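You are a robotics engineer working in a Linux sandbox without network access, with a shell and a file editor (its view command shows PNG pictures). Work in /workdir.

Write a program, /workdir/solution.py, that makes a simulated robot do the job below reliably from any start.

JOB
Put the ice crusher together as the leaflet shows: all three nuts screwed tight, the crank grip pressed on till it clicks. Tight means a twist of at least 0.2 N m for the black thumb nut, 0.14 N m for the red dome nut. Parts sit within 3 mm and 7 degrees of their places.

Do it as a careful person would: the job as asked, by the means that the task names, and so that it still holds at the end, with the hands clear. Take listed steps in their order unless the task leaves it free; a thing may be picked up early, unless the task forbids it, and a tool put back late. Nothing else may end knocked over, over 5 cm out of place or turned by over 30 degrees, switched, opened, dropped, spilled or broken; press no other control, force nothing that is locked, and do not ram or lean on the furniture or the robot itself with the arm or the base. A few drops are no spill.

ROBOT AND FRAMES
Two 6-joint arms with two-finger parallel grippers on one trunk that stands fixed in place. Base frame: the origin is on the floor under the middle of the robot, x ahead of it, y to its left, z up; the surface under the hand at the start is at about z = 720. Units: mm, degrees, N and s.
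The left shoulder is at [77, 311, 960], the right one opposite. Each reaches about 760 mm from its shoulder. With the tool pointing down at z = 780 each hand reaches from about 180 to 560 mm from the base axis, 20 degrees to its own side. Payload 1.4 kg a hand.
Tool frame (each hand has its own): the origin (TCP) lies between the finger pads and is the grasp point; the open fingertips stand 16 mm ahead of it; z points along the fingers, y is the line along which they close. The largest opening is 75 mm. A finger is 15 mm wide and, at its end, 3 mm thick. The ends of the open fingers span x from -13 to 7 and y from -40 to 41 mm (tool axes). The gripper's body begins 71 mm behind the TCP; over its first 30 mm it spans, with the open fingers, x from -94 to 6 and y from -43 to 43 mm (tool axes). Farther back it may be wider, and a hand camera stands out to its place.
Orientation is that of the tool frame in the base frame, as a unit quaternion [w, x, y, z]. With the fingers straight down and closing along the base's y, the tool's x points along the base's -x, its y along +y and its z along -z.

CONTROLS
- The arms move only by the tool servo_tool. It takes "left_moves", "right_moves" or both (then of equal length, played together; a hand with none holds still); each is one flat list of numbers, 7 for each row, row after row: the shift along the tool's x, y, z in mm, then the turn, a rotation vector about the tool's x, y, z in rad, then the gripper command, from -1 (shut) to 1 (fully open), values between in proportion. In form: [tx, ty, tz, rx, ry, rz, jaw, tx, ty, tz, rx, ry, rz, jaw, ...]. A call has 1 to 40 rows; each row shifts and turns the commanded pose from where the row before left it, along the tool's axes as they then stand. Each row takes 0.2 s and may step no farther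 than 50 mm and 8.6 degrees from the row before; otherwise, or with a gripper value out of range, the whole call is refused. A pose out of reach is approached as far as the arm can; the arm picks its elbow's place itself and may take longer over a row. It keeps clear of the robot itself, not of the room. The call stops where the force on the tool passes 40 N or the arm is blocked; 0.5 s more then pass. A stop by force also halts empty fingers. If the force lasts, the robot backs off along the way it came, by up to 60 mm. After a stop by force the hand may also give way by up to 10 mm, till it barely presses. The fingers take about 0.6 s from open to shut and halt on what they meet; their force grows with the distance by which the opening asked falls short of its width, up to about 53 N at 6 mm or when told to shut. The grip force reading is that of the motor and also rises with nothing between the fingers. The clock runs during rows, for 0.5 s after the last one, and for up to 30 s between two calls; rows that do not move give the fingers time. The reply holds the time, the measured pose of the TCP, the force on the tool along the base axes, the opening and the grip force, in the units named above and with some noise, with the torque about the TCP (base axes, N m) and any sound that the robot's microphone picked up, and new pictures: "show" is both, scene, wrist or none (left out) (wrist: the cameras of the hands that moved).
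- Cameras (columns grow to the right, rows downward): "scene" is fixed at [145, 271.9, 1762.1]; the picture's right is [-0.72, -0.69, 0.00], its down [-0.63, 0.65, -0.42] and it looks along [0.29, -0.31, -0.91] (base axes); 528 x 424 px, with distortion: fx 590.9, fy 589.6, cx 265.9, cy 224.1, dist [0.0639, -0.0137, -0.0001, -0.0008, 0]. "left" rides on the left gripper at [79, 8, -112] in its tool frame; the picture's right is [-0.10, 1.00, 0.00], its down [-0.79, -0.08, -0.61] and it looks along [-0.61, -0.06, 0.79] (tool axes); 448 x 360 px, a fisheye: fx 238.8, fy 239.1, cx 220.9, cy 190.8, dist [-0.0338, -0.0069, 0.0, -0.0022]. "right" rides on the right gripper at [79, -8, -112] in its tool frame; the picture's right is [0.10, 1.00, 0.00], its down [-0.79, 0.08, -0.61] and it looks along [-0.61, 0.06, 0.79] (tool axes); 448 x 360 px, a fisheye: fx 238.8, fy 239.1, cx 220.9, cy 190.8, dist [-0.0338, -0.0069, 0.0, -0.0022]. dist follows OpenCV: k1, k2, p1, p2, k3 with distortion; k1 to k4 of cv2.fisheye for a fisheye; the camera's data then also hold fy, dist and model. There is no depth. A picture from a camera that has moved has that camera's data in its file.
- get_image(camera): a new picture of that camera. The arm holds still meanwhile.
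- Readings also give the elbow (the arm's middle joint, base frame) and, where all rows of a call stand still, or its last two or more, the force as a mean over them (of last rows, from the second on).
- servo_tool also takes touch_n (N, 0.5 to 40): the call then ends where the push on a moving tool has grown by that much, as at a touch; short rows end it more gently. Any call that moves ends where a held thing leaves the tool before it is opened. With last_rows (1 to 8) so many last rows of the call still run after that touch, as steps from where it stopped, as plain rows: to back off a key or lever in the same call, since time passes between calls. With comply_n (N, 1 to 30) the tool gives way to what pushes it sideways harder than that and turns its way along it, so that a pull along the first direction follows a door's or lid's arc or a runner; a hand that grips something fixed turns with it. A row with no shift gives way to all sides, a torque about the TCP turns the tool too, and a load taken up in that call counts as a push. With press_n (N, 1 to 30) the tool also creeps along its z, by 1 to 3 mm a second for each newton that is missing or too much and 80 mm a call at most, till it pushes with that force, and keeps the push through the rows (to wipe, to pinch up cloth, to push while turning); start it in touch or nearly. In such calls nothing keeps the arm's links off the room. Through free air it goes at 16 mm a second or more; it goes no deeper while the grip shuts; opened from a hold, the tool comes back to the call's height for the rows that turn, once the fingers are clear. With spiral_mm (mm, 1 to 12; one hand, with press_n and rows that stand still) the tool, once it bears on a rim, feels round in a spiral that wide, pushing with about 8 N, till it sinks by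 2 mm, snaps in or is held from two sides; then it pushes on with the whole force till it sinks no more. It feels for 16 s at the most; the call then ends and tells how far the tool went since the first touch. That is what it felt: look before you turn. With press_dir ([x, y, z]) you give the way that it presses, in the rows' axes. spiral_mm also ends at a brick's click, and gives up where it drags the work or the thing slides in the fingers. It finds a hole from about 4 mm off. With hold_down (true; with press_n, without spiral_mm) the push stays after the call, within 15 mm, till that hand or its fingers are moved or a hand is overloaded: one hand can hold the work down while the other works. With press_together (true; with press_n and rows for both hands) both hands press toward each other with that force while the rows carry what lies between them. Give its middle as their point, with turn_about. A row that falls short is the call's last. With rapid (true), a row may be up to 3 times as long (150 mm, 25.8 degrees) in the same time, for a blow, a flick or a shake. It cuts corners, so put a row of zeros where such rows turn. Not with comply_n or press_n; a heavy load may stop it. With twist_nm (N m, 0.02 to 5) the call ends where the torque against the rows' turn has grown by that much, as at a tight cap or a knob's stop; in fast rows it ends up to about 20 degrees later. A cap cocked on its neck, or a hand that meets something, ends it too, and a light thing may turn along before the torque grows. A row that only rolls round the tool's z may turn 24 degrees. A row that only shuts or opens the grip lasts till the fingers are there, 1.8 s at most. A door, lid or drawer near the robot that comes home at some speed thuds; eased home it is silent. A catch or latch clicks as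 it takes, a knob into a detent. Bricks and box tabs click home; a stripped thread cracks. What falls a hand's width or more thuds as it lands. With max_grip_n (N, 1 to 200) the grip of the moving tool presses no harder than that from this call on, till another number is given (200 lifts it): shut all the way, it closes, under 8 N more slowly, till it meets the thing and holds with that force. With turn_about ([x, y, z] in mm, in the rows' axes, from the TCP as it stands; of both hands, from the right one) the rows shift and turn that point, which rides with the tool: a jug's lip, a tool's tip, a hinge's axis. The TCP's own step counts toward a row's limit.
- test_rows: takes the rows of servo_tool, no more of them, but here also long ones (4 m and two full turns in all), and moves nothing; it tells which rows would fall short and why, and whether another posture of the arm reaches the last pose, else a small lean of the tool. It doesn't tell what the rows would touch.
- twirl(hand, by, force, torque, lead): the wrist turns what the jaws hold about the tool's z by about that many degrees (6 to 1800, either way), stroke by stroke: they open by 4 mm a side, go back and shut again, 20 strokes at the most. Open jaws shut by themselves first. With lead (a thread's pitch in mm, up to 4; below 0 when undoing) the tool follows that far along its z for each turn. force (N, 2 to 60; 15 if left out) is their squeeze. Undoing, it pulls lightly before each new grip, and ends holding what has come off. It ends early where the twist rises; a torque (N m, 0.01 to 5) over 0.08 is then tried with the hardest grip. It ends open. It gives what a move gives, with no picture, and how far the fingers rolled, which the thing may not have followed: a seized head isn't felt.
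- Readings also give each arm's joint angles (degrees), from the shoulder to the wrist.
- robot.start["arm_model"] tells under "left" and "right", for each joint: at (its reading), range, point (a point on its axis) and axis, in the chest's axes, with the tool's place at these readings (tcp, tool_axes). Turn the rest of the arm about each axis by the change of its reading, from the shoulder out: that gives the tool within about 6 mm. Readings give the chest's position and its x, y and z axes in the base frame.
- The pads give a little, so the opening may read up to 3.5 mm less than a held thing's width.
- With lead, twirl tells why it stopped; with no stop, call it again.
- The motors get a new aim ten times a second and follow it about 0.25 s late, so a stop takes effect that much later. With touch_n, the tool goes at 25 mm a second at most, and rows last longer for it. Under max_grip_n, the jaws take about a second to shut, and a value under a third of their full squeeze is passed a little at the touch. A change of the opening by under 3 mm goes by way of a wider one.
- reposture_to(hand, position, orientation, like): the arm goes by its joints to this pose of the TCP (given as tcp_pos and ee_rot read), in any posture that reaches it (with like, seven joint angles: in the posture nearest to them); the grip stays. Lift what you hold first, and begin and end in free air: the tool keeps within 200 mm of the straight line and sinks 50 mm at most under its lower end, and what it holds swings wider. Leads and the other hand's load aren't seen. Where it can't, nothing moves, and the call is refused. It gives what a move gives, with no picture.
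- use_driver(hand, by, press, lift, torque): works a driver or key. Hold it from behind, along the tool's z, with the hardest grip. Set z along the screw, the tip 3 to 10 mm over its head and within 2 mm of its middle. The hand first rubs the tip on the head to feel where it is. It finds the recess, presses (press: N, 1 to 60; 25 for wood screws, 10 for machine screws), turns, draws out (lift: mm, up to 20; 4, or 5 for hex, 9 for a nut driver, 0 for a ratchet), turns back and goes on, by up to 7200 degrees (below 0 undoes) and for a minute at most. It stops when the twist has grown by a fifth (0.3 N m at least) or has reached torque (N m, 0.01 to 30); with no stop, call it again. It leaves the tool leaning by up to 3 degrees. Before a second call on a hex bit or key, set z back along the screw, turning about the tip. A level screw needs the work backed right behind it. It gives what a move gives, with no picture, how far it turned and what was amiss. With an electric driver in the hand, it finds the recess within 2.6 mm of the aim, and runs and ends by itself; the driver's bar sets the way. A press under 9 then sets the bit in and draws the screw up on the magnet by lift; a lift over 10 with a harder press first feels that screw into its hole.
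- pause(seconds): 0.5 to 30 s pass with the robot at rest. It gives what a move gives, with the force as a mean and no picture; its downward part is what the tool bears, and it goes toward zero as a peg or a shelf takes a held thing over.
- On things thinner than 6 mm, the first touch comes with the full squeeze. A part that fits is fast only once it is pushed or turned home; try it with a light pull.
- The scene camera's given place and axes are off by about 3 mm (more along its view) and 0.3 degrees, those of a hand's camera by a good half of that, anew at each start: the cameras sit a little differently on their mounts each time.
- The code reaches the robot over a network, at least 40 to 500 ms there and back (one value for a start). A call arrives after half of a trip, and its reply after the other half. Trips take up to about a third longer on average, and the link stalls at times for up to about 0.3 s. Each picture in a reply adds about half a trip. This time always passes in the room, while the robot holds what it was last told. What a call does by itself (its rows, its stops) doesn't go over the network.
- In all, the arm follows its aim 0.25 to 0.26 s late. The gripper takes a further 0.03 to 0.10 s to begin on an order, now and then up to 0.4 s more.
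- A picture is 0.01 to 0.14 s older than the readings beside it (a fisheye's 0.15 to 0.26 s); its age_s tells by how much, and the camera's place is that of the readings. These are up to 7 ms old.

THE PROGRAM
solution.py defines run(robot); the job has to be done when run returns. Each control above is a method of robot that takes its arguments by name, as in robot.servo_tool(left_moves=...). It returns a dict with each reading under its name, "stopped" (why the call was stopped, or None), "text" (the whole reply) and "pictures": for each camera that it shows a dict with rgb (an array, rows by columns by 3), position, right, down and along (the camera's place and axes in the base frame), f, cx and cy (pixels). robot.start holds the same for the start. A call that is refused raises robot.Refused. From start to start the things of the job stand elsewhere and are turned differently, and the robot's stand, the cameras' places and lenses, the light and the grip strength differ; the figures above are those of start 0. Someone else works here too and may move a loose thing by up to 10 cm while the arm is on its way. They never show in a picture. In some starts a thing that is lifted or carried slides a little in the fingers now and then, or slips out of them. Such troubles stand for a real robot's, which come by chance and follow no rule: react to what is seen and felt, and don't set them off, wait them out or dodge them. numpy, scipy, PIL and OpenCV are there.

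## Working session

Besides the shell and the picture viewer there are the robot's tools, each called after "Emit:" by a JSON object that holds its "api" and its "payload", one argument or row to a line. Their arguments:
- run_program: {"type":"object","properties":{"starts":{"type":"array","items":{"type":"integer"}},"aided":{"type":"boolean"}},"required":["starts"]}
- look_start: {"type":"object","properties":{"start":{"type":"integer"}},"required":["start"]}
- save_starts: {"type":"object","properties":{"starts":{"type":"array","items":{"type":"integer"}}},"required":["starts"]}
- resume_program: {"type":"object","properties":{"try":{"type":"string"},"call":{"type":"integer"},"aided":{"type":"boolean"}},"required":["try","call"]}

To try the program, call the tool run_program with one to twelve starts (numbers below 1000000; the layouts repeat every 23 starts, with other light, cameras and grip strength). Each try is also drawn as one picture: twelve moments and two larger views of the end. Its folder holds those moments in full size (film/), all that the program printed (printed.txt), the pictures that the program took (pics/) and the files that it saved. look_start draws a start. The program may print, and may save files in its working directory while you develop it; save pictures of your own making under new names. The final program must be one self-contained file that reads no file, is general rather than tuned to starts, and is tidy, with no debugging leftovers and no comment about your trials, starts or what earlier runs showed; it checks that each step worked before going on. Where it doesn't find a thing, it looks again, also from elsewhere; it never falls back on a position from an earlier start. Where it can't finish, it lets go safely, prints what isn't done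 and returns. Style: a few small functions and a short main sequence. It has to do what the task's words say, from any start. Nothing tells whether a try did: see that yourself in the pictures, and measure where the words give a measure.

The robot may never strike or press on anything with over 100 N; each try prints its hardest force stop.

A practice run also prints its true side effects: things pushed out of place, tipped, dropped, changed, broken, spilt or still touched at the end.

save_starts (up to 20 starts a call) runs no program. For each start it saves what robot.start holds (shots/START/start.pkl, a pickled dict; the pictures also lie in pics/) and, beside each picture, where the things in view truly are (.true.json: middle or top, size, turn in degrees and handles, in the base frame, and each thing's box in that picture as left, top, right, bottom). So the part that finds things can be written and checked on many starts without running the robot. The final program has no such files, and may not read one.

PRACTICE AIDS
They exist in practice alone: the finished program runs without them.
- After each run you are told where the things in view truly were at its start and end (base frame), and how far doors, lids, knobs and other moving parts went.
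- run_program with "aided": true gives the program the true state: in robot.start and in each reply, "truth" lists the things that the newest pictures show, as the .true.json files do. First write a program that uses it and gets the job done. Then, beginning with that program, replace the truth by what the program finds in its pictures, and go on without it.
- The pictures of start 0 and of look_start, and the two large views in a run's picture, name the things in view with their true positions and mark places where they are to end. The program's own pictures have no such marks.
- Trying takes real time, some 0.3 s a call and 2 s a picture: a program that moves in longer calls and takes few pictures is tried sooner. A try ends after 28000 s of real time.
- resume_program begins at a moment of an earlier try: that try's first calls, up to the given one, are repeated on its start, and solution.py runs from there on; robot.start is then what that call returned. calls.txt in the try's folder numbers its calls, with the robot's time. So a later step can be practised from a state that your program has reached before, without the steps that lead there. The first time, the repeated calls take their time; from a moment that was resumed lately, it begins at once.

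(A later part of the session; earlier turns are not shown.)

View /workdir/tmp/m.png

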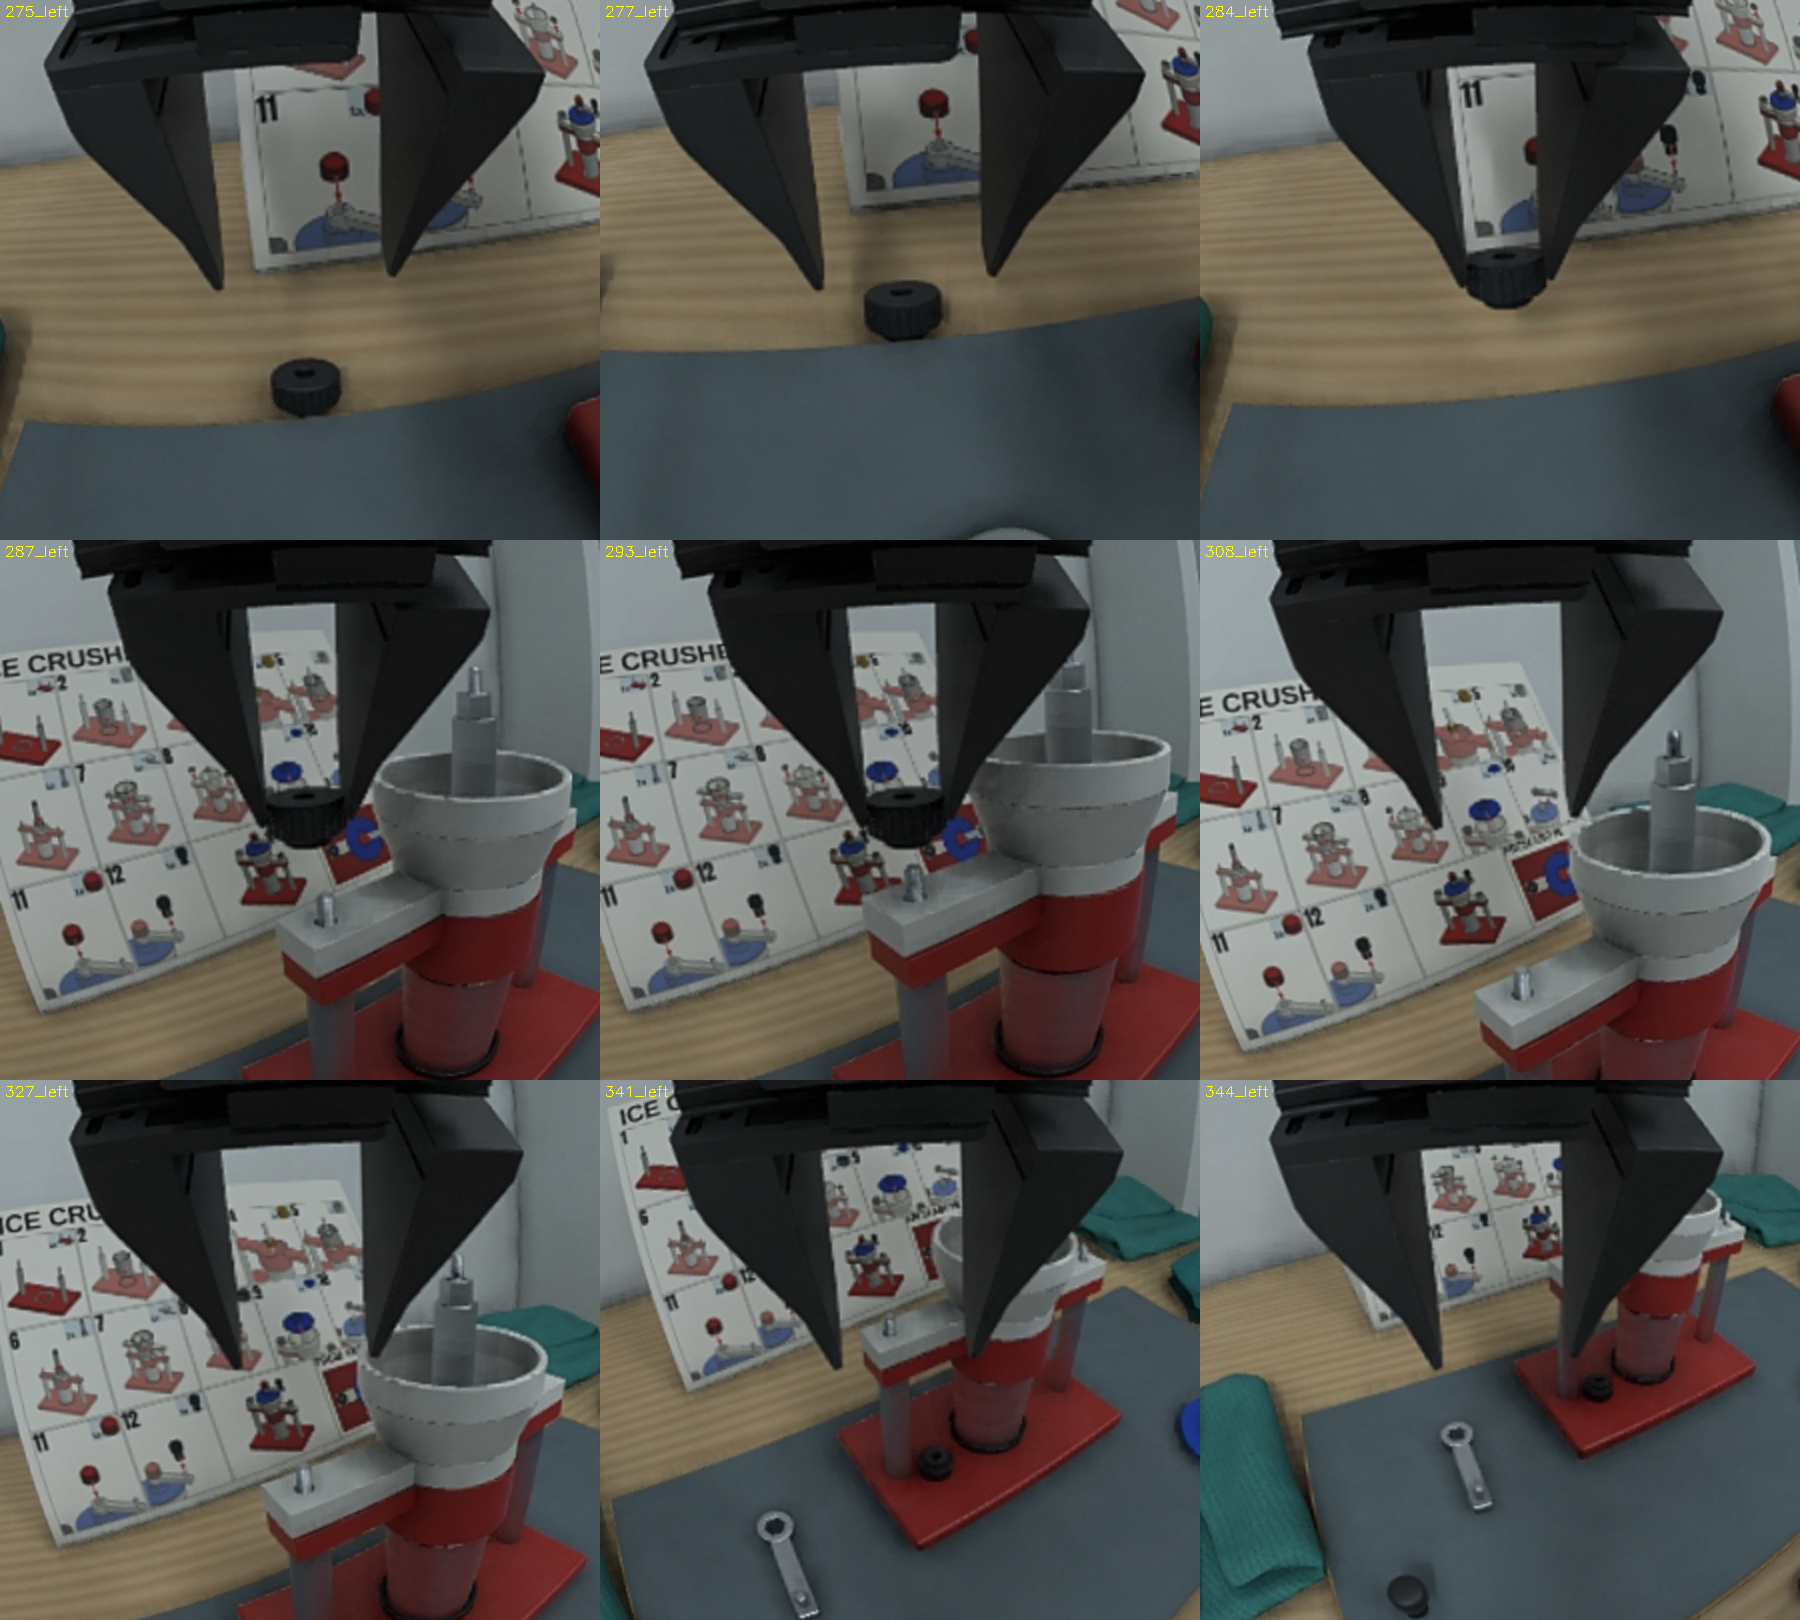

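```bash
cd /workdir && grep -n "PLATE" src/*.py && grep -n "def set_down" -A45 src/70_hands.py && grep -n "kept_free" src/*.py
```

```text
src/20_parts.py:3:TABLE, BOARD, PLATE = 720, 729, 743.5   # heights
src/50_bench.py:98:        lowest = PLATE * self.on_plate(part, T)
src/80_find.py:116:        part.put(stand.T @ shift(x, y, PLATE - BOARD), None, firmness(7, 7, .05, .05, .05, .05))
src/80_find.py:120:    finds = [verify(bench, views, part, shift(*best.middle[:2], PLATE) @ T, 0)
62:def set_down(bench, arm, T):
63-    """Lays the held part down where it touches the table with the hand at T."""
64-    part = arm.load
65-    bench.travel(arm, raised(T, 30))
66-    bench.look(arm, part)
67-    skin = moved(T @ part.local, part.skin)
68-    T = raised(T, (bench.ground(skin) - skin[:, 2]).max())
69-    arm.go(raised(T, 6), within=3)
70-    arm.go(T, 3, free=False)
71-    bench.lay(part, settled(part, part.T))
72-    let_go(arm, HOVER)
73-    part.info = firmness(5, 5, 1, 1, 1, 8)
74-    glance(bench, arm, part)
75-
76-
77-def put_aside(bench, arm):
78-    """Sets the held part down, as upright as may be, where there is room."""
79-    part, rests = arm.load, Rests(bench, arm.load)
80-    for tilt, spot in itertools.product((0, 90, 180), rests.spots):
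81-        cost, T = min(rests.ways(arm, inv(part.local), spot, tilt), key=lambda way: way[0], default=(np.inf, None))
82-        if cost < 8:
83-            return set_down(bench, arm, T)
84-    raise Setback(f'there is no room to lay the {part.name} down')
85-
86-
87-def rake(bench, part):
88-    """Pushes a part with the shut fingers: nearer if it is beyond reach, over if it stands on its edge."""
89-    plan, bench.handled = choose_rake(bench, part), part
90-    if not plan:
91-        raise Setback(f'no hand can take the {part.name}')
92-    arm, T, stroke = plan
93-    bench.park(arm)
94-    arm.set_jaw(0)
95-    bench.visit(arm, shift(*summit(part) + 22 * UP) @ T)
96-    glance(bench, arm, part)
97-    arm.go(shift(*summit(part) + 10 * UP) @ T, 6, within=2)
98-    arm.go(shift(*summit(part)) @ T, 3, free=False)
99-    arm.go(shift(*summit(part) + stroke) @ T, 3, free=False)
100-    arm.go(raised(arm.hand.T, 35))
101-    part.put(shift(*stroke) @ part.T)
102-    search(bench, part)
103-
104-
105-def relocate(bench, part, goals=()):
106-    """Brings a part to a handier place, and nearer to upright if it has fallen."""
107-    plan = None if on_its_edge(part) else choose_detour(bench, part, goals)
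src/50_bench.py:71:        self.kept_free, self.mishaps, self.handled = [], [], None
src/60_plan.py:170:        self.taken = cKDTree(np.vstack([self.chooser.room.few, *bench.kept_free])[:, :2])
src/70_hands.py:119:    bench.kept_free = zones
src/70_hands.py:122:    bench.kept_free = []
src/90_main.py:105:    bench.mishaps, bench.kept_free = [], []
```

```bash
cd /workdir && cat src/90_main.py && wc -l src/*.py
```

```text
# ---------------------------------------------------------------- the job

def drag(bench, stand, berth):
    """Pulls the stand over the board by one of its posts, tipped so that no feet catch on the board's edge."""
    arm, pinch, goal = choose_pull(bench, stand, berth)
    grasp(bench, arm, stand, pinch, 25)
    held, hinge = inv(stand.T) @ arm.hand.T, adjoint(shift(*-POST))
    way, out = glide(stand.T, goal, 2), overhang(bench, stand)
    tilts = [from_twist(np.r_[-out, min(k / 2, 2.5) * unit(np.cross(out, UP))]) @ shift(*out) for k in range(len(way))]
    arm.haul([T @ tilt @ held for T, tilt in zip(way, tilts[::-1])])
    stand.put(trailed(stand.T, moved(arm.hand.T @ inv(held), POST)), None, hinge.T @ firmness(4, 4, .05, .05, .05, 7) @ hinge)
    let_go(arm, 30)
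    glance(bench, arm, stand)


def draw_near(bench, stand):
    """Brings a stand that is too far off within reach, after clearing its way."""
    if not handy(bench, stand.T, 548):
        berth, blocking = choose_berth(bench, stand)
        clear_away(bench, blocking, [moved(T, stand.solids[0].skin(15)) for T in glide(stand.T, berth, 20)])
        for _ in range(12):
            if max(np.linalg.norm(moved(facing(berth, stand.T) - stand.T, s * POST)) for s in SIDES) > 22:
                drag(bench, stand, berth)


def prepare(bench):
    """Gets the stand ready, and fetches the parts out from behind it."""
    draw_near(bench, bench.part('stand'))
    for part in barred(bench):
        for _ in range(3):
            if not grasps(bench, part) and choose_rake(bench, part):
                rake(bench, part)
        if choose_detour(bench, part, ()):
            relocate(bench, part)


def mount(bench, part, seat):
    """Takes a part to its seat and sets it on."""
    turns = (0, 180) if part.name in ('housing', 'hopper', 'crank') else TURNS
    if part.name == 'crank' and part.parent is None:
        read_hexagon(bench, seat)
    if part.name == 'grip':
        read_crank(bench)
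    arm, goal = fetch(bench, part, [pose(seat.T[:3, 3], bench.part('stand').T[:3, :3]) @ spin(2, a) for a in turns])
    seat.local = seat.local @ spin(2, heading((inv(seat.T) @ goal)[:2, 0]))
    fitting, arm.clicked = Fitting(bench, arm, seat), False
    fitting.approach()
    {'crank': engage, 'grip': press}.get(part.name, insert)(fitting)
    fitting.release(KINDS[part.name].release if part.name in TIGHT else 0)


def back_off(bench, arm):
    """Draws a hand up out of whatever it was doing; it keeps only what it really holds."""
    if arm.load and not holds(arm, arm.load):
        arm.load.put(arm.load.T)
        arm.load = None
    if arm.load:
        near = np.hypot(*(arm.load.T - bench.part('stand').T)[:2, 3]) < 100
        top = max(moved(part.T, part.skin)[:, 2].max() for part in bench.known if not bench.holder(part))
        arm.go(raised(arm.hand.T, max((top if near else BOARD) + 15 - arm.load.T[2, 3], 5)), 8)
    elif Room(bench).gap(hand_hulls(arm, arm.width), arm.hand.T, 25) < 25:
        arm.open_to(min(75, arm.width + 14))
        arm.go(withdrawn(arm.hand.T, 50))
    arm.anchor()


def recheck(bench, stand):
    """Looks at the stand, and searches for it if it has gone."""
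    if stand in bench.known:
        with contextlib.suppress(Setback):
            arm, T = choose_view(bench, moved(stand.T, stand.middle), bench.arms, 0, (170, 240))
            bench.visit(arm, T)
            return glance(bench, arm, stand, PLAIN)
    search(bench, stand)


def recover(bench, part, seat, afresh):
    """Frees the hands after a setback, and finds out where the stand and the part now are."""
    for arm in bench.arms:
        bench.mishaps.append((arm.side, arm.q))
        back_off(bench, arm)
        if arm.load:
            put_aside(bench, arm)
    recheck(bench, bench.part('stand'))
    if not seated(part) and afresh:
        part.put(part.T)
    elif not seated(part) and np.hypot(*(part.T - seat.T)[:2, 3]) < 25 and not (part.parent and tilt_of(part.T) > 90):
        thread = KINDS[part.name].release / 2 * (part.name in TIGHT)
        with contextlib.suppress(Setback):
            check_seat(bench, None, part, seat, thread, thread)
    for loose in dict.fromkeys([bench.handled, part]):
        if loose in bench.parts[1:] and loose.parent is None:
            search(bench, loose)


def seated(part):
    return part.parent is not None and part.info is not LEANING


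def install(bench, name, x):
    """Carries out one step of the leaflet, with fresh tries after setbacks."""
    seat = Body('seat', local=shift(x, 0, KINDS[name].seat), parent=bench.part(KINDS[name].base))
    part = min((part for part in bench.parts if part.name == name and part.parent is None),
               key=lambda part: np.linalg.norm(part.T - seat.T))
    bench.mishaps, bench.kept_free = [], []
    for attempt in range(9):
        try:
            if attempt or part not in bench.known:
                recover(bench, part, seat, afresh=attempt % 4 == 3)
            if name == 'cup':
                prepare(bench)
            if not seated(part):
                mount(bench, part, seat)
            if name in TIGHT:
                Screwing(bench, part, seat).run()
            if name == 'grip':
                align(bench, part, seat)
            return
        except (Setback, ValueError, bench.robot.Refused) as trouble:
            print(f'Setback: {trouble}.')
    raise Setback(f'the {name} could not be fitted')


def stand_clear(bench):
    """Lays down what a hand still holds and takes both hands away."""
    for arm in bench.arms:
        with contextlib.suppress(Setback, bench.robot.Refused):
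            back_off(bench, arm)
            if arm.load:
                put_aside(bench, arm)
        with contextlib.suppress(Setback, bench.robot.Refused):
            bench.park(arm)


def run(robot):
    bench, steps = Bench(robot), list(STEPS)
    try:
        survey(bench)
        while steps:
            install(bench, *steps[0])
            steps.pop(0)
        print('The ice crusher is put together.')
    except (Setback, ValueError, robot.Refused) as trouble:
        print(f'Stopped: {trouble}. Not done: {", ".join(name for name, _ in steps)}.')
    stand_clear(bench)
    88 src/00_head.py
   156 src/10_solids.py
    92 src/20_parts.py
   216 src/30_vision.py
   246 src/40_arm.py
   177 src/50_bench.py
   367 src/60_plan.py
   509 src/70_hands.py
   275 src/80_find.py
   145 src/90_main.py
  2271 total
```

```bash
cd /workdir && cat src/70_hands.py
```

```text
# ---------------------------------------------------------------- taking parts and laying them down

SURE = .16                              # the least support for a thing that is really there


def glance(bench, arm, part, least=SURE):
    """Measures a part's pose afresh; a poor view leaves it as it was."""
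    view, others = bench.look(arm, part), [other for other in bench.known if other is not part]
    found, eye = support([view], part), view.camera.T[:3, 3]
    if found < least and (part.radius > 25 or hidden(others, eye, moved(part.T, part.middle)) < .7):
        raise Setback(f'the {part.name} is not where it should be')
    if found < SURE:
        part.local = part.belief
    elif part.parent is None:
        bench.lay(part, part.T, eye)


def holds(arm, part):
    width = span(part, inv(part.T) @ arm.hand.T)
    return max(width - 6, .3) < arm.width < width + 4


def grasp(bench, arm, part, pinch, lift):
    """Comes down from so high and pinches a part."""
    bench.handled, arm.pinch, least = part, pinch, SURE / (1 + len(bench.mishaps) / 2)
    arm.set_jaw(Chooser(bench, part).opening(arm, part, pinch)[1])
    bench.visit(arm, withdrawn(part.T @ pinch, lift))
    glance(bench, arm, part, least)
    arm.go(withdrawn(part.T @ pinch, 14), within=2.5)
    glance(bench, arm, part, least * .4)
    arm.go(part.T @ pinch, 6, within=2)
    arm.open_to(0)
    if not holds(arm, part):
        raise Setback(f'the fingers missed the {part.name}')


def take(bench, arm, part, pinch):
    """Pinches a part and lifts it."""
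    lift = HOVER if part.parent is None else KINDS[part.name].clear + 20
    grasp(bench, arm, part, pinch, lift)
    miss, flat = to_twist(inv(arm.hand.T) @ part.T @ pinch), part.name == 'crank' and pinch[0, 3] < PIN / 2
    for axis in [np.cross([0, 1, 0], pinch[2, :3]), pinch[2, :3]][:1 + flat]:       # the pads centre it and square it up
        miss[1], miss[3:] = 0, miss[3:] - axis * (axis @ miss[3:])
    part.put(from_twist(miss) @ inv(pinch), arm.hand, firmness(1.5, 1.5, 1.5, .6, .6, .7 if flat else 3))
    arm.load, below = part, arm.hand.T
    lifted = arm.go(withdrawn(below, lift)) and holds(arm, part) and (arm.hand.T - below)[2, 3] > lift / 2
    if not lifted or support([bench.look(arm, part)], part) < SURE * .7:
        if holds(arm, part):
            arm.go(below, 6, free=False)
        part.put(part.T)
        let_go(arm, lift)
        raise Setback(f'the {part.name} did not come up')


def let_go(arm, up):
    """Opens the fingers and draws them away."""
    arm.open_to(arm.width + 16)
    arm.load = None
    arm.go(withdrawn(arm.hand.T, up))


def set_down(bench, arm, T):
    """Lays the held part down where it touches the table with the hand at T."""
    part = arm.load
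    bench.travel(arm, raised(T, 30))
    bench.look(arm, part)
    skin = moved(T @ part.local, part.skin)
    T = raised(T, (bench.ground(skin) - skin[:, 2]).max())
    arm.go(raised(T, 6), within=3)
    arm.go(T, 3, free=False)
    bench.lay(part, settled(part, part.T))
    let_go(arm, HOVER)
    part.info = firmness(5, 5, 1, 1, 1, 8)
    glance(bench, arm, part)


def put_aside(bench, arm):
    """Sets the held part down, as upright as may be, where there is room."""
    part, rests = arm.load, Rests(bench, arm.load)
    for tilt, spot in itertools.product((0, 90, 180), rests.spots):
        cost, T = min(rests.ways(arm, inv(part.local), spot, tilt), key=lambda way: way[0], default=(np.inf, None))
        if cost < 8:
            return set_down(bench, arm, T)
    raise Setback(f'there is no room to lay the {part.name} down')


def rake(bench, part):
    """Pushes a part with the shut fingers: nearer if it is beyond reach, over if it stands on its edge."""
    plan, bench.handled = choose_rake(bench, part), part
    if not plan:
        raise Setback(f'no hand can take the {part.name}')
    arm, T, stroke = plan
    bench.park(arm)
    arm.set_jaw(0)
    bench.visit(arm, shift(*summit(part) + 22 * UP) @ T)
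    glance(bench, arm, part)
    arm.go(shift(*summit(part) + 10 * UP) @ T, 6, within=2)
    arm.go(shift(*summit(part)) @ T, 3, free=False)
    arm.go(shift(*summit(part) + stroke) @ T, 3, free=False)
    arm.go(raised(arm.hand.T, 35))
    part.put(shift(*stroke) @ part.T)
    search(bench, part)


def relocate(bench, part, goals=()):
    """Brings a part to a handier place, and nearer to upright if it has fallen."""
    plan = None if on_its_edge(part) else choose_detour(bench, part, goals)
    if not plan:
        return rake(bench, part)
    fallen = tilt_of(part.T) > 45
    take(bench, plan[0], part, plan[1])
    set_down(bench, plan[0], plan[2])
    if fallen:
        search(bench, part)


def clear_away(bench, parts, zones):
    """Lays some parts down outside some zones, each given by its points."""
    bench.kept_free = zones
    for part in parts:
        relocate(bench, part)
    bench.kept_free = []


def fetch(bench, part, goals):
    """Gets a part into a hand, by way of the table if it must be turned or passed over; gives the hand and the goal."""
    for _ in range(5):
        plan = choose(bench, part, goals)
        if plan:
            take(bench, plan[0], part, plan[1])
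            return plan[0], plan[2]
        other = None if on_its_edge(part) or grasps(bench, part) else hindrance(bench, part)
        if other:
            clear_away(bench, [other], [part.T[:3, 3] + tube('hole', 0, 170, 0, 1).skin(20)])
        else:
            relocate(bench, part, goals)
    raise Setback(f'no hand can take the {part.name} to its place')


# ---------------------------------------------------------------- fitting parts

PUSH, CANT = 2.2, 4
LANDINGS = ((3, 0), (5.5, 0), (3, 1.5), (3, -1.5), (0, 0), (5.5, 2.5), (5.5, -2.5), (8, 0))      # how far short and aside
MOUTHS = {'housing': [(-STUD, 0, 22), (STUD, 0, 22)], 'hopper': [(-STUD, 0, 0), (STUD, 0, 0)]}
LEAD_INS = {'lid': 10.2, 'crank': 9.8}                  # these first pass over a thinner tip that is so long
SLACKS = {'lid': (1.3, 2.3), 'crank': (4.5, 5)}         # how high and how tilted a seated part may seem


class Fitting:
    """A held part on its way to its seat."""

    def __init__(self, bench, arm, seat):
        self.bench, self.arm, self.part, self.seat = bench, arm, arm.load, seat
        self.kind, self.mouths = KINDS[self.part.name], np.array(MOUTHS.get(self.part.name, [(0, 0, 0)]), float)
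        self.entry, self.rim = self.kind.entry + LEAD_INS.get(self.part.name, 0), -np.inf

    def over(self, rise):
        """The hand's pose with the part so far over its seat."""
        return raised(self.seat.T, rise) @ inv(self.part.local)

    def holes(self):
        return moved(self.part.T, self.mouths)

    def misses(self):
        """From the part's holes to where they belong."""
        return moved(self.seat.T, self.mouths) - self.holes()

    def rise(self):
        return -self.misses()[:, 2].min()

    def astray(self):
        return np.hypot(*self.misses()[:, :2].T).max()

    def depth(self):
        """How far the part has surely sunk: by the pictures, or by the readings since it bore on the rim."""
        return max(self.entry - self.rise() - 2, self.rim - forward(self.arm.q)[2, 3])

    def look(self):
        view = watch(self.bench, self.arm, self.seat, self.part)
        if not holds(self.arm, self.part) or support([view], self.part) < SURE * .7:
            raise Setback(f'the {self.part.name} has slipped')

    def approach(self):
        self.bench.travel(self.arm, self.over(self.kind.clear + 22))
        self.look()
        if self.kind.clear > self.entry + 14:
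            self.arm.go(self.over(self.kind.clear + 10), 8, within=2)

    def hover(self):
        self.arm.go(self.over(self.entry + 6), 8, within=2)
        self.arm.anchor()
        self.look()

    def land(self, offset):
        """Sets the part down on the rim, with its holes so far from their places."""
        for _ in range(5):
            drift = self.arm.slopes(self.holes()) @ self.arm.shoulder_step(self.entry - self.rise())
            by = self.misses() + offset - drift
            if np.hypot(*by[:, :2].T).max() > .7:
                self.arm.nudge(self.holes(), by)
        self.arm.lean(self.rise() - self.entry, PUSH)
        if abs(self.rise() - self.entry) < 3.5:
            self.rim = max(self.rim, forward(self.arm.q)[2, 3])

    def sunk(self):
        """Whether the part has gone on; if it seems so, it must also go deeper."""
        if self.depth() > 1.2:
            self.arm.lean(min(self.rise() - self.kind.release, 5), PUSH + 1)
        near = 5 if self.part.radius < 20 else 7
        return self.astray() < near and self.depth() > min(.55 * (self.entry - self.kind.release), 4)

    def scan(self, short, aside, pace=3, sway=2.3):
        """A picture tells little about distance: so the part lands short, and is rubbed onward till it drops."""
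        arm, step = self.arm, np.zeros(6)
        way = unit(unit((self.part.T - arm.camera.T)[:3, 3] * [1, 1, 0]) + spin(2, arm.q[0])[:3, 0])
        self.land(aside * np.cross(UP, way) - short * way)
        step[[1, 3, 4]] = np.linalg.solve(arm.slopes(self.holes()).mean(0)[:, [1, 3, 4]], pace * way)
        aim = arm.pushing(PUSH) + [0, 0, 0, np.sign(step[3]) * arm.friction[3] / 2, 0, 0]
        for k in range(8):
            if self.sunk():
                return True
            if k == 7 or self.astray() > 10 or self.misses().mean(0) @ way < -max(short, 3.5):
                break
            arm.rub(aim + k * step, aim + (k + 1) * step, (-1) ** k * np.array([0, sway, len(self.mouths) - 1]))
        arm.hoist(self.entry + 4 - self.rise())
        return False

    def enter(self, play=0):
        """Sets the part on whatever it meets next, with which it has so much play."""
        for short, aside in LANDINGS:
            self.hover()
            if self.scan(short - play, aside):
                return
        raise Setback(f'the {self.part.name} does not go on')

    def lead_in(self):
        if self.entry > self.kind.entry:
            self.enter(3)
            self.entry, self.rim = self.kind.entry, -np.inf

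    def swing(self, local):
        """Turns the seat, and the part with it about its own foot."""
        rise, self.seat.local, self.rim = self.rise(), local, -np.inf
        poses = glide(self.part.T, raised(self.seat.T, rise), 4)
        self.arm.follow([self.arm.model.joints_for(T @ inv(self.part.local)) for T in poses], free=False)

    def lower(self):
        """Slides the part straight down from where it has gone on."""
        arm, part = self.arm, self.part
        part.put(inv(arm.hand.T) @ shift(*self.misses().mean(0)[:2]) @ part.T, arm.hand, part.info)
        for _ in range(4):
            arm.go(self.over(self.kind.release - 2), 5, free=False)
            if self.rise() < self.kind.release + 2.5:
                break
            self.bed_in(2, 2.3)

    def bed_in(self, *sways):
        """Pushes the part down while the wrist sways, so that it slips off any rim that it rests on."""
        self.arm.rub(*[self.arm.pushing(PUSH + 1)] * 2, (*sways, 0))

    def release(self, rise=0):
        """Lets go, and checks that the part then sits so far over its seat."""
        self.part.put(raised(self.seat.local, rise), self.seat.parent, SEATED)
        let_go(self.arm, max(50, self.kind.clear - self.kind.release + 15))
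        check_seat(self.bench, self.arm, self.part, self.seat, rise)


def swivelled(turn):
    """The crank's pose on the rotor; it droops a little."""
    return shift(z=KINDS['crank'].seat) @ spin(2, turn) @ spin(1, 2.3)


def watch(bench, arm, seat, part):
    """Measures the assembly under a seat, and the part that belongs there."""
    stand = bench.part('stand')
    view = bench.look(arm, *seat.parent.chain(), part)
    if support([view], *[b for b in bench.parts if stand in b.chain()]) < SURE:
        raise Setback('the stand is not where it should be')
    stand.belief = stand.local
    if seat.parent.info is SWIVELS:
        seat.parent.belief = swivelled(heading(seat.parent.local[:2, 0]))
    return view


def note_upside_down(nut, seat):
    nut.put(seat.local @ shift(z=2 * nut.middle[2]) @ spin(0, 180), seat.parent, LEANING)


def find_hanging(bench, views, part, seat, rise):
    """Notes where a part hangs that has not reached its seat, or that it is lost; a big one may lie well askew."""
    heights, finds = np.arange(0, KINDS[part.name].entry + 3, 6), []
    for k in range(len(heights) + 44 * (part.radius > 40)):
        start = raised(seat.local, heights[k % len(heights)]) if k < 32 else max(finds, key=lambda find: find[0])[1]
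        stray = bench.random.normal(0, (6, 6, 0, 7, 7, 20)) * (k >= len(heights))
        part.put(start @ from_twist(stray), seat.parent, firmness(3, 3, 3, 5, 5, 6))
        sweep(views, part, [part])
        fit(views, [part], [part], (6, 3, 2))
        finds.append((support(views, part), part.local))
    found, local = max(finds, key=lambda find: find[0])
    if found < max(.8 * KINDS[part.name].shows, 1.4 * SURE):
        return part.put(seat.T)
    part.put(local, seat.parent, LEANING)
    if part.name == 'nut' and (local - seat.local)[2, 3] < rise - 5:        # upside down, it slides past the thread
        note_upside_down(part, seat)
    if part.name == 'crank':
        seat.local = shift(*seat.local[:3, 3]) @ spin(2, heading(local[:2, 0]))


def check_seat(bench, arm, part, seat, rise=0, play=0):
    """Makes sure that a part sits so far over its seat, give or take some play."""
    crank, views, (slack, tilt) = part.name == 'crank', [], SLACKS.get(part.name, (2.2, 5))
    for attempt in range(arm is None, 3):
        if attempt:
            arm, T = choose_view(bench, moved(seat.T, part.middle * 1.6 * UP), [arm] if arm else bench.arms, attempt - 1)
            bench.visit(arm, T)
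        part.put(raised(seat.local, rise) @ spin(1, 4 * crank), seat.parent, firmness(.7, .7, 3, 2, 2, 3 + 4 * crank))
        view = watch(bench, arm, seat, part)
        off = to_twist(inv(part.belief) @ part.local)
        if support([view], part) > KINDS[part.name].shows and abs(off[2]) < slack + play and np.hypot(*off[3:5]) < tilt:
            return part.put(turned(part.belief, off[5]), seat.parent, SWIVELS if crank else SEATED)
        views.append(view.freeze(arm, bench.chest))
    find_hanging(bench, views[-2:], part, seat, rise)
    raise Setback(f'the {part.name} does not sit right')


def insert(fitting):
    fitting.lead_in()
    fitting.enter()
    fitting.lower()
    if fitting.part.name == 'lid':
        fitting.bed_in(2, 2.3)
        fitting.bed_in(-2, 2.3)
    if fitting.part.name in MOUTHS and fitting.rise() > 5:
        raise Setback(f'the {fitting.part.name} has missed the studs')


def hexagon_fit(view, centre):
    """For each heading from 0 to 59 degrees: how well the near rim of the rotor's hexagon shows with a flat that way."""
    angles = heading(view.camera.T[:3, 3] - centre) + np.arange(-75, 76, 5)
    radii = 6 / np.cos(wrap(angles - np.arange(60)[:, None], 60) * DEG)
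    rim = centre + np.stack([radii * np.cos(angles * DEG), radii * np.sin(angles * DEG), 0 * radii], -1)
    down = unit((view.project(rim - UP) - view.project(rim)).mean((0, 1)))
    slips = np.mgrid[-1.5:1.6:.5, -1:1.1:.5].reshape(2, -1).T @ [down, down[::-1] * [1, -1]]
    pixels, light = view.project(rim) + slips[:, None, None], np.log(view.rgb.mean(2) + 10)
    return (lookup(light, pixels - .7 * down) - lookup(light, pixels + .7 * down)).mean(2).max(0)


def read_hexagon(bench, seat):
    """Finds out from two sides how the rotor is turned."""
    rotor, fits = seat.parent, 0
    for skip in range(2):
        arm, T = choose_view(bench, moved(rotor.T, 98 * UP), bench.arms, skip, (35, 55, 80))
        bench.visit(arm, T)
        fits = fits + hexagon_fit(watch(bench, arm, seat, bench.part('lid')), moved(rotor.T, 98 * UP))
    rotor.put(rotor.belief @ spin(2, fits.argmax() - heading(rotor.T[:2, 0])), rotor.parent, SEATED)


def engage(fitting):
    """Sets the crank on the rotor's hexagon, with its near side hanging a little to catch, and turns it along the stand."""
    arm, seat, crank, chooser = fitting.arm, fitting.seat, fitting.part, Chooser(fitting.bench, fitting.part)
    straight, goal, cant = seat.local, seat.T, from_twist(np.r_[0, 0, 0, -CANT * crank.local[1, :3]])
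    for trial, aside in ((0, 0), (0, 1.5), (6, -1.5), (-6, 0), (0, -1.5), (11, 0), (-11, 1.5)):
        turn = chooser.meshing(arm, crank, goal, arm.pinch, trial)[1]
        fitting.swing(straight @ spin(2, turn) @ cant)
        fitting.lead_in()
        fitting.hover()
        if fitting.scan(6.5, aside, 2.1, 3):
            for local in straight @ spin(2, turn), straight:
                fitting.swing(local)
                fitting.lower()
            return fitting.bed_in(1, 1.2)
    raise Setback('the crank does not go on')


def press(fitting):
    """Pushes the grip down till it has clicked."""
    arm = fitting.arm
    fitting.enter(2.5)
    fitting.lower()
    for force in range(6, 22, 3):
        if not arm.clicked and fitting.rise() > -5:
            arm.bear(force)
    arm.bear(0)
    if not arm.clicked:
        raise Setback('the grip does not click')


def read_crank(bench):
    """The crank swivels at a touch: finds out where it points, and gives its angle to the stand."""
    crank = bench.part('crank')
    hub, riders = Body('seat', local=swivelled(0), parent=crank.parent), [b for b in bench.parts if crank in b.chain()]
    for skip in range(5):
        arm, T = choose_view(bench, hub.T[:3, 3] + 15 * UP, bench.arms, skip, (90, 130))
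        bench.visit(arm, T)
        view, finds = watch(bench, arm, hub, crank), []
        for turn in range(0, 360, 8):
            crank.put(swivelled(turn), crank.parent, firmness(.3, .3, .3, .3, 1.5, 6))
            fit([view], [crank], riders, (4, 2))
            finds.append(((evidence([view], *riders) - .25).sum(), heading(crank.local[:2, 0])))
        edges, turn = max(finds)
        crank.put(swivelled(turn), crank.parent, SWIVELS)
        if edges > 7 + max(other for other, at in finds if abs(wrap(at - turn)) > 12):
            return wrap(heading(crank.T[:2, 0]) - heading(bench.part('stand').T[:2, 0]), 180)
    raise Setback('the crank does not show')


def align(bench, grip, seat):
    """Turns the crank by its grip till it lies along the stand."""
    crank = seat.parent
    for slack in (2.5, 2.5, 3, 3.5, 4, 4.5):
        askew = read_crank(bench)
        if abs(askew) < slack:
            return
        arc = [turned(crank.T, -a) @ grip.local for a in np.linspace(0, np.clip(askew, -40, 40), 14)]
        plan = choose(bench, grip, arc[-1:])
        if not plan:
            break
        arm, pinch, _ = plan
        grasp(bench, arm, grip, pinch, HOVER)
        arm.follow([arm.model.joints_for(T @ pinch) for T in arc[1:]], free=False)
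        arm.go(arc[-1] @ pinch, 3, within=1.5, free=False)
        crank.put(swivelled(heading((inv(crank.parent.T) @ arc[-1] @ inv(grip.local))[:2, 0])), crank.parent, SWIVELS)
        let_go(arm, 50)
        check_seat(bench, arm, grip, seat)
    raise Setback('the crank does not lie along the stand')


# ---------------------------------------------------------------- screwing

TIGHT = {'nut': .34, 'dome': .24}       # N m beyond the joints' friction, with a margin


class Screwing:
    """A hand that turns a nut down its thread, stroke by stroke."""

    def __init__(self, bench, nut, seat):
        self.bench, self.nut, self.seat, self.idle = bench, nut, seat, [.08]
        plan = choose_strokes(bench, nut, shift(*seat.T[:3, 3]))
        if not plan:
            raise Setback(f'no hand can turn the {nut.name}')
        self.arm, self.pinch, self.first, self.last = plan
        self.opening = KINDS[nut.name].width + 12

    def hold(self, angle, rise=0):
        return shift(*self.seat.T[:2, 3], self.nut.T[2, 3] + rise) @ spin(2, angle) @ self.pinch

    def swing(self, start, end, rise, **options):
        angles = np.linspace(start, end, int(abs(end - start) / 7.5) + 2)[1:]
        return self.arm.follow([self.arm.model.joints_for(self.hold(a, rise)) for a in angles], **options)

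    def measure(self):
        self.nut.put(shift(*self.seat.local[:2, 3], self.nut.local[2, 3]), self.seat.parent, firmness(.5, .5, 1.5, 1, 1, 3))
        if support([watch(self.bench, self.arm, self.seat, self.nut)], self.nut) < SURE * .7:
            self.nut.put(self.nut.T)
            raise Setback(f'the {self.nut.name} has come off')
        self.nut.local[2, 3] = np.clip(self.nut.local[2, 3], self.seat.local[2, 3], self.seat.local[2, 3] + 8)

    def reach(self):
        self.arm.set_jaw(self.opening)
        self.bench.visit(self.arm, self.hold(self.first, 30))
        self.measure()

    def grip(self, force):
        self.arm.go(self.hold(self.first, 1.5), 6, within=2)
        self.arm.open_to(0, force)

    def go_back(self):
        """Lets go and swings to where a stroke begins."""
        self.arm.open_to(self.opening)
        turn = heading((self.arm.hand.T @ inv(self.pinch))[:2, 0])
        middle = (self.first + self.last) / 2
        self.swing(middle + wrap(turn - middle), self.first, 2)
        self.arm.anchor()

    def stroke(self):
        """A light stroke; tells whether the nut ran free all the way."""
        self.grip(15)
        free = self.swing(self.first, self.last, 0, free=False, twist_nm=.12)
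        self.idle += [self.arm.twist] * free
        return free

    def wring(self):
        """A slow and firm stroke; tells whether the nut got tight."""
        self.grip(40)
        wanted = TIGHT[self.nut.name] + np.clip(np.median(self.idle), 0, .2)
        for angle in np.arange(self.first - 4, max(self.last, self.first - 90), -4):
            self.arm.follow([self.arm.model.joints_for(self.hold(angle, 1))], free=False)
            if self.arm.twist > wanted:
                self.arm.send([self.arm.q])
                return True
        return False

    def run(self):
        self.reach()
        for count in range(1, int(4500 / (self.first - self.last))):
            free = self.stroke()
            self.go_back()
            if not free:
                if self.wring():
                    let_go(self.arm, 50)
                    return check_seat(self.bench, self.arm, self.nut, self.seat)
                self.go_back()
            if count % 3 == 0 or not free:
                self.measure()
        if self.nut.name == 'nut':
            note_upside_down(self.nut, self.seat)
        raise Setback(f'the {self.nut.name} does not get tight')
```

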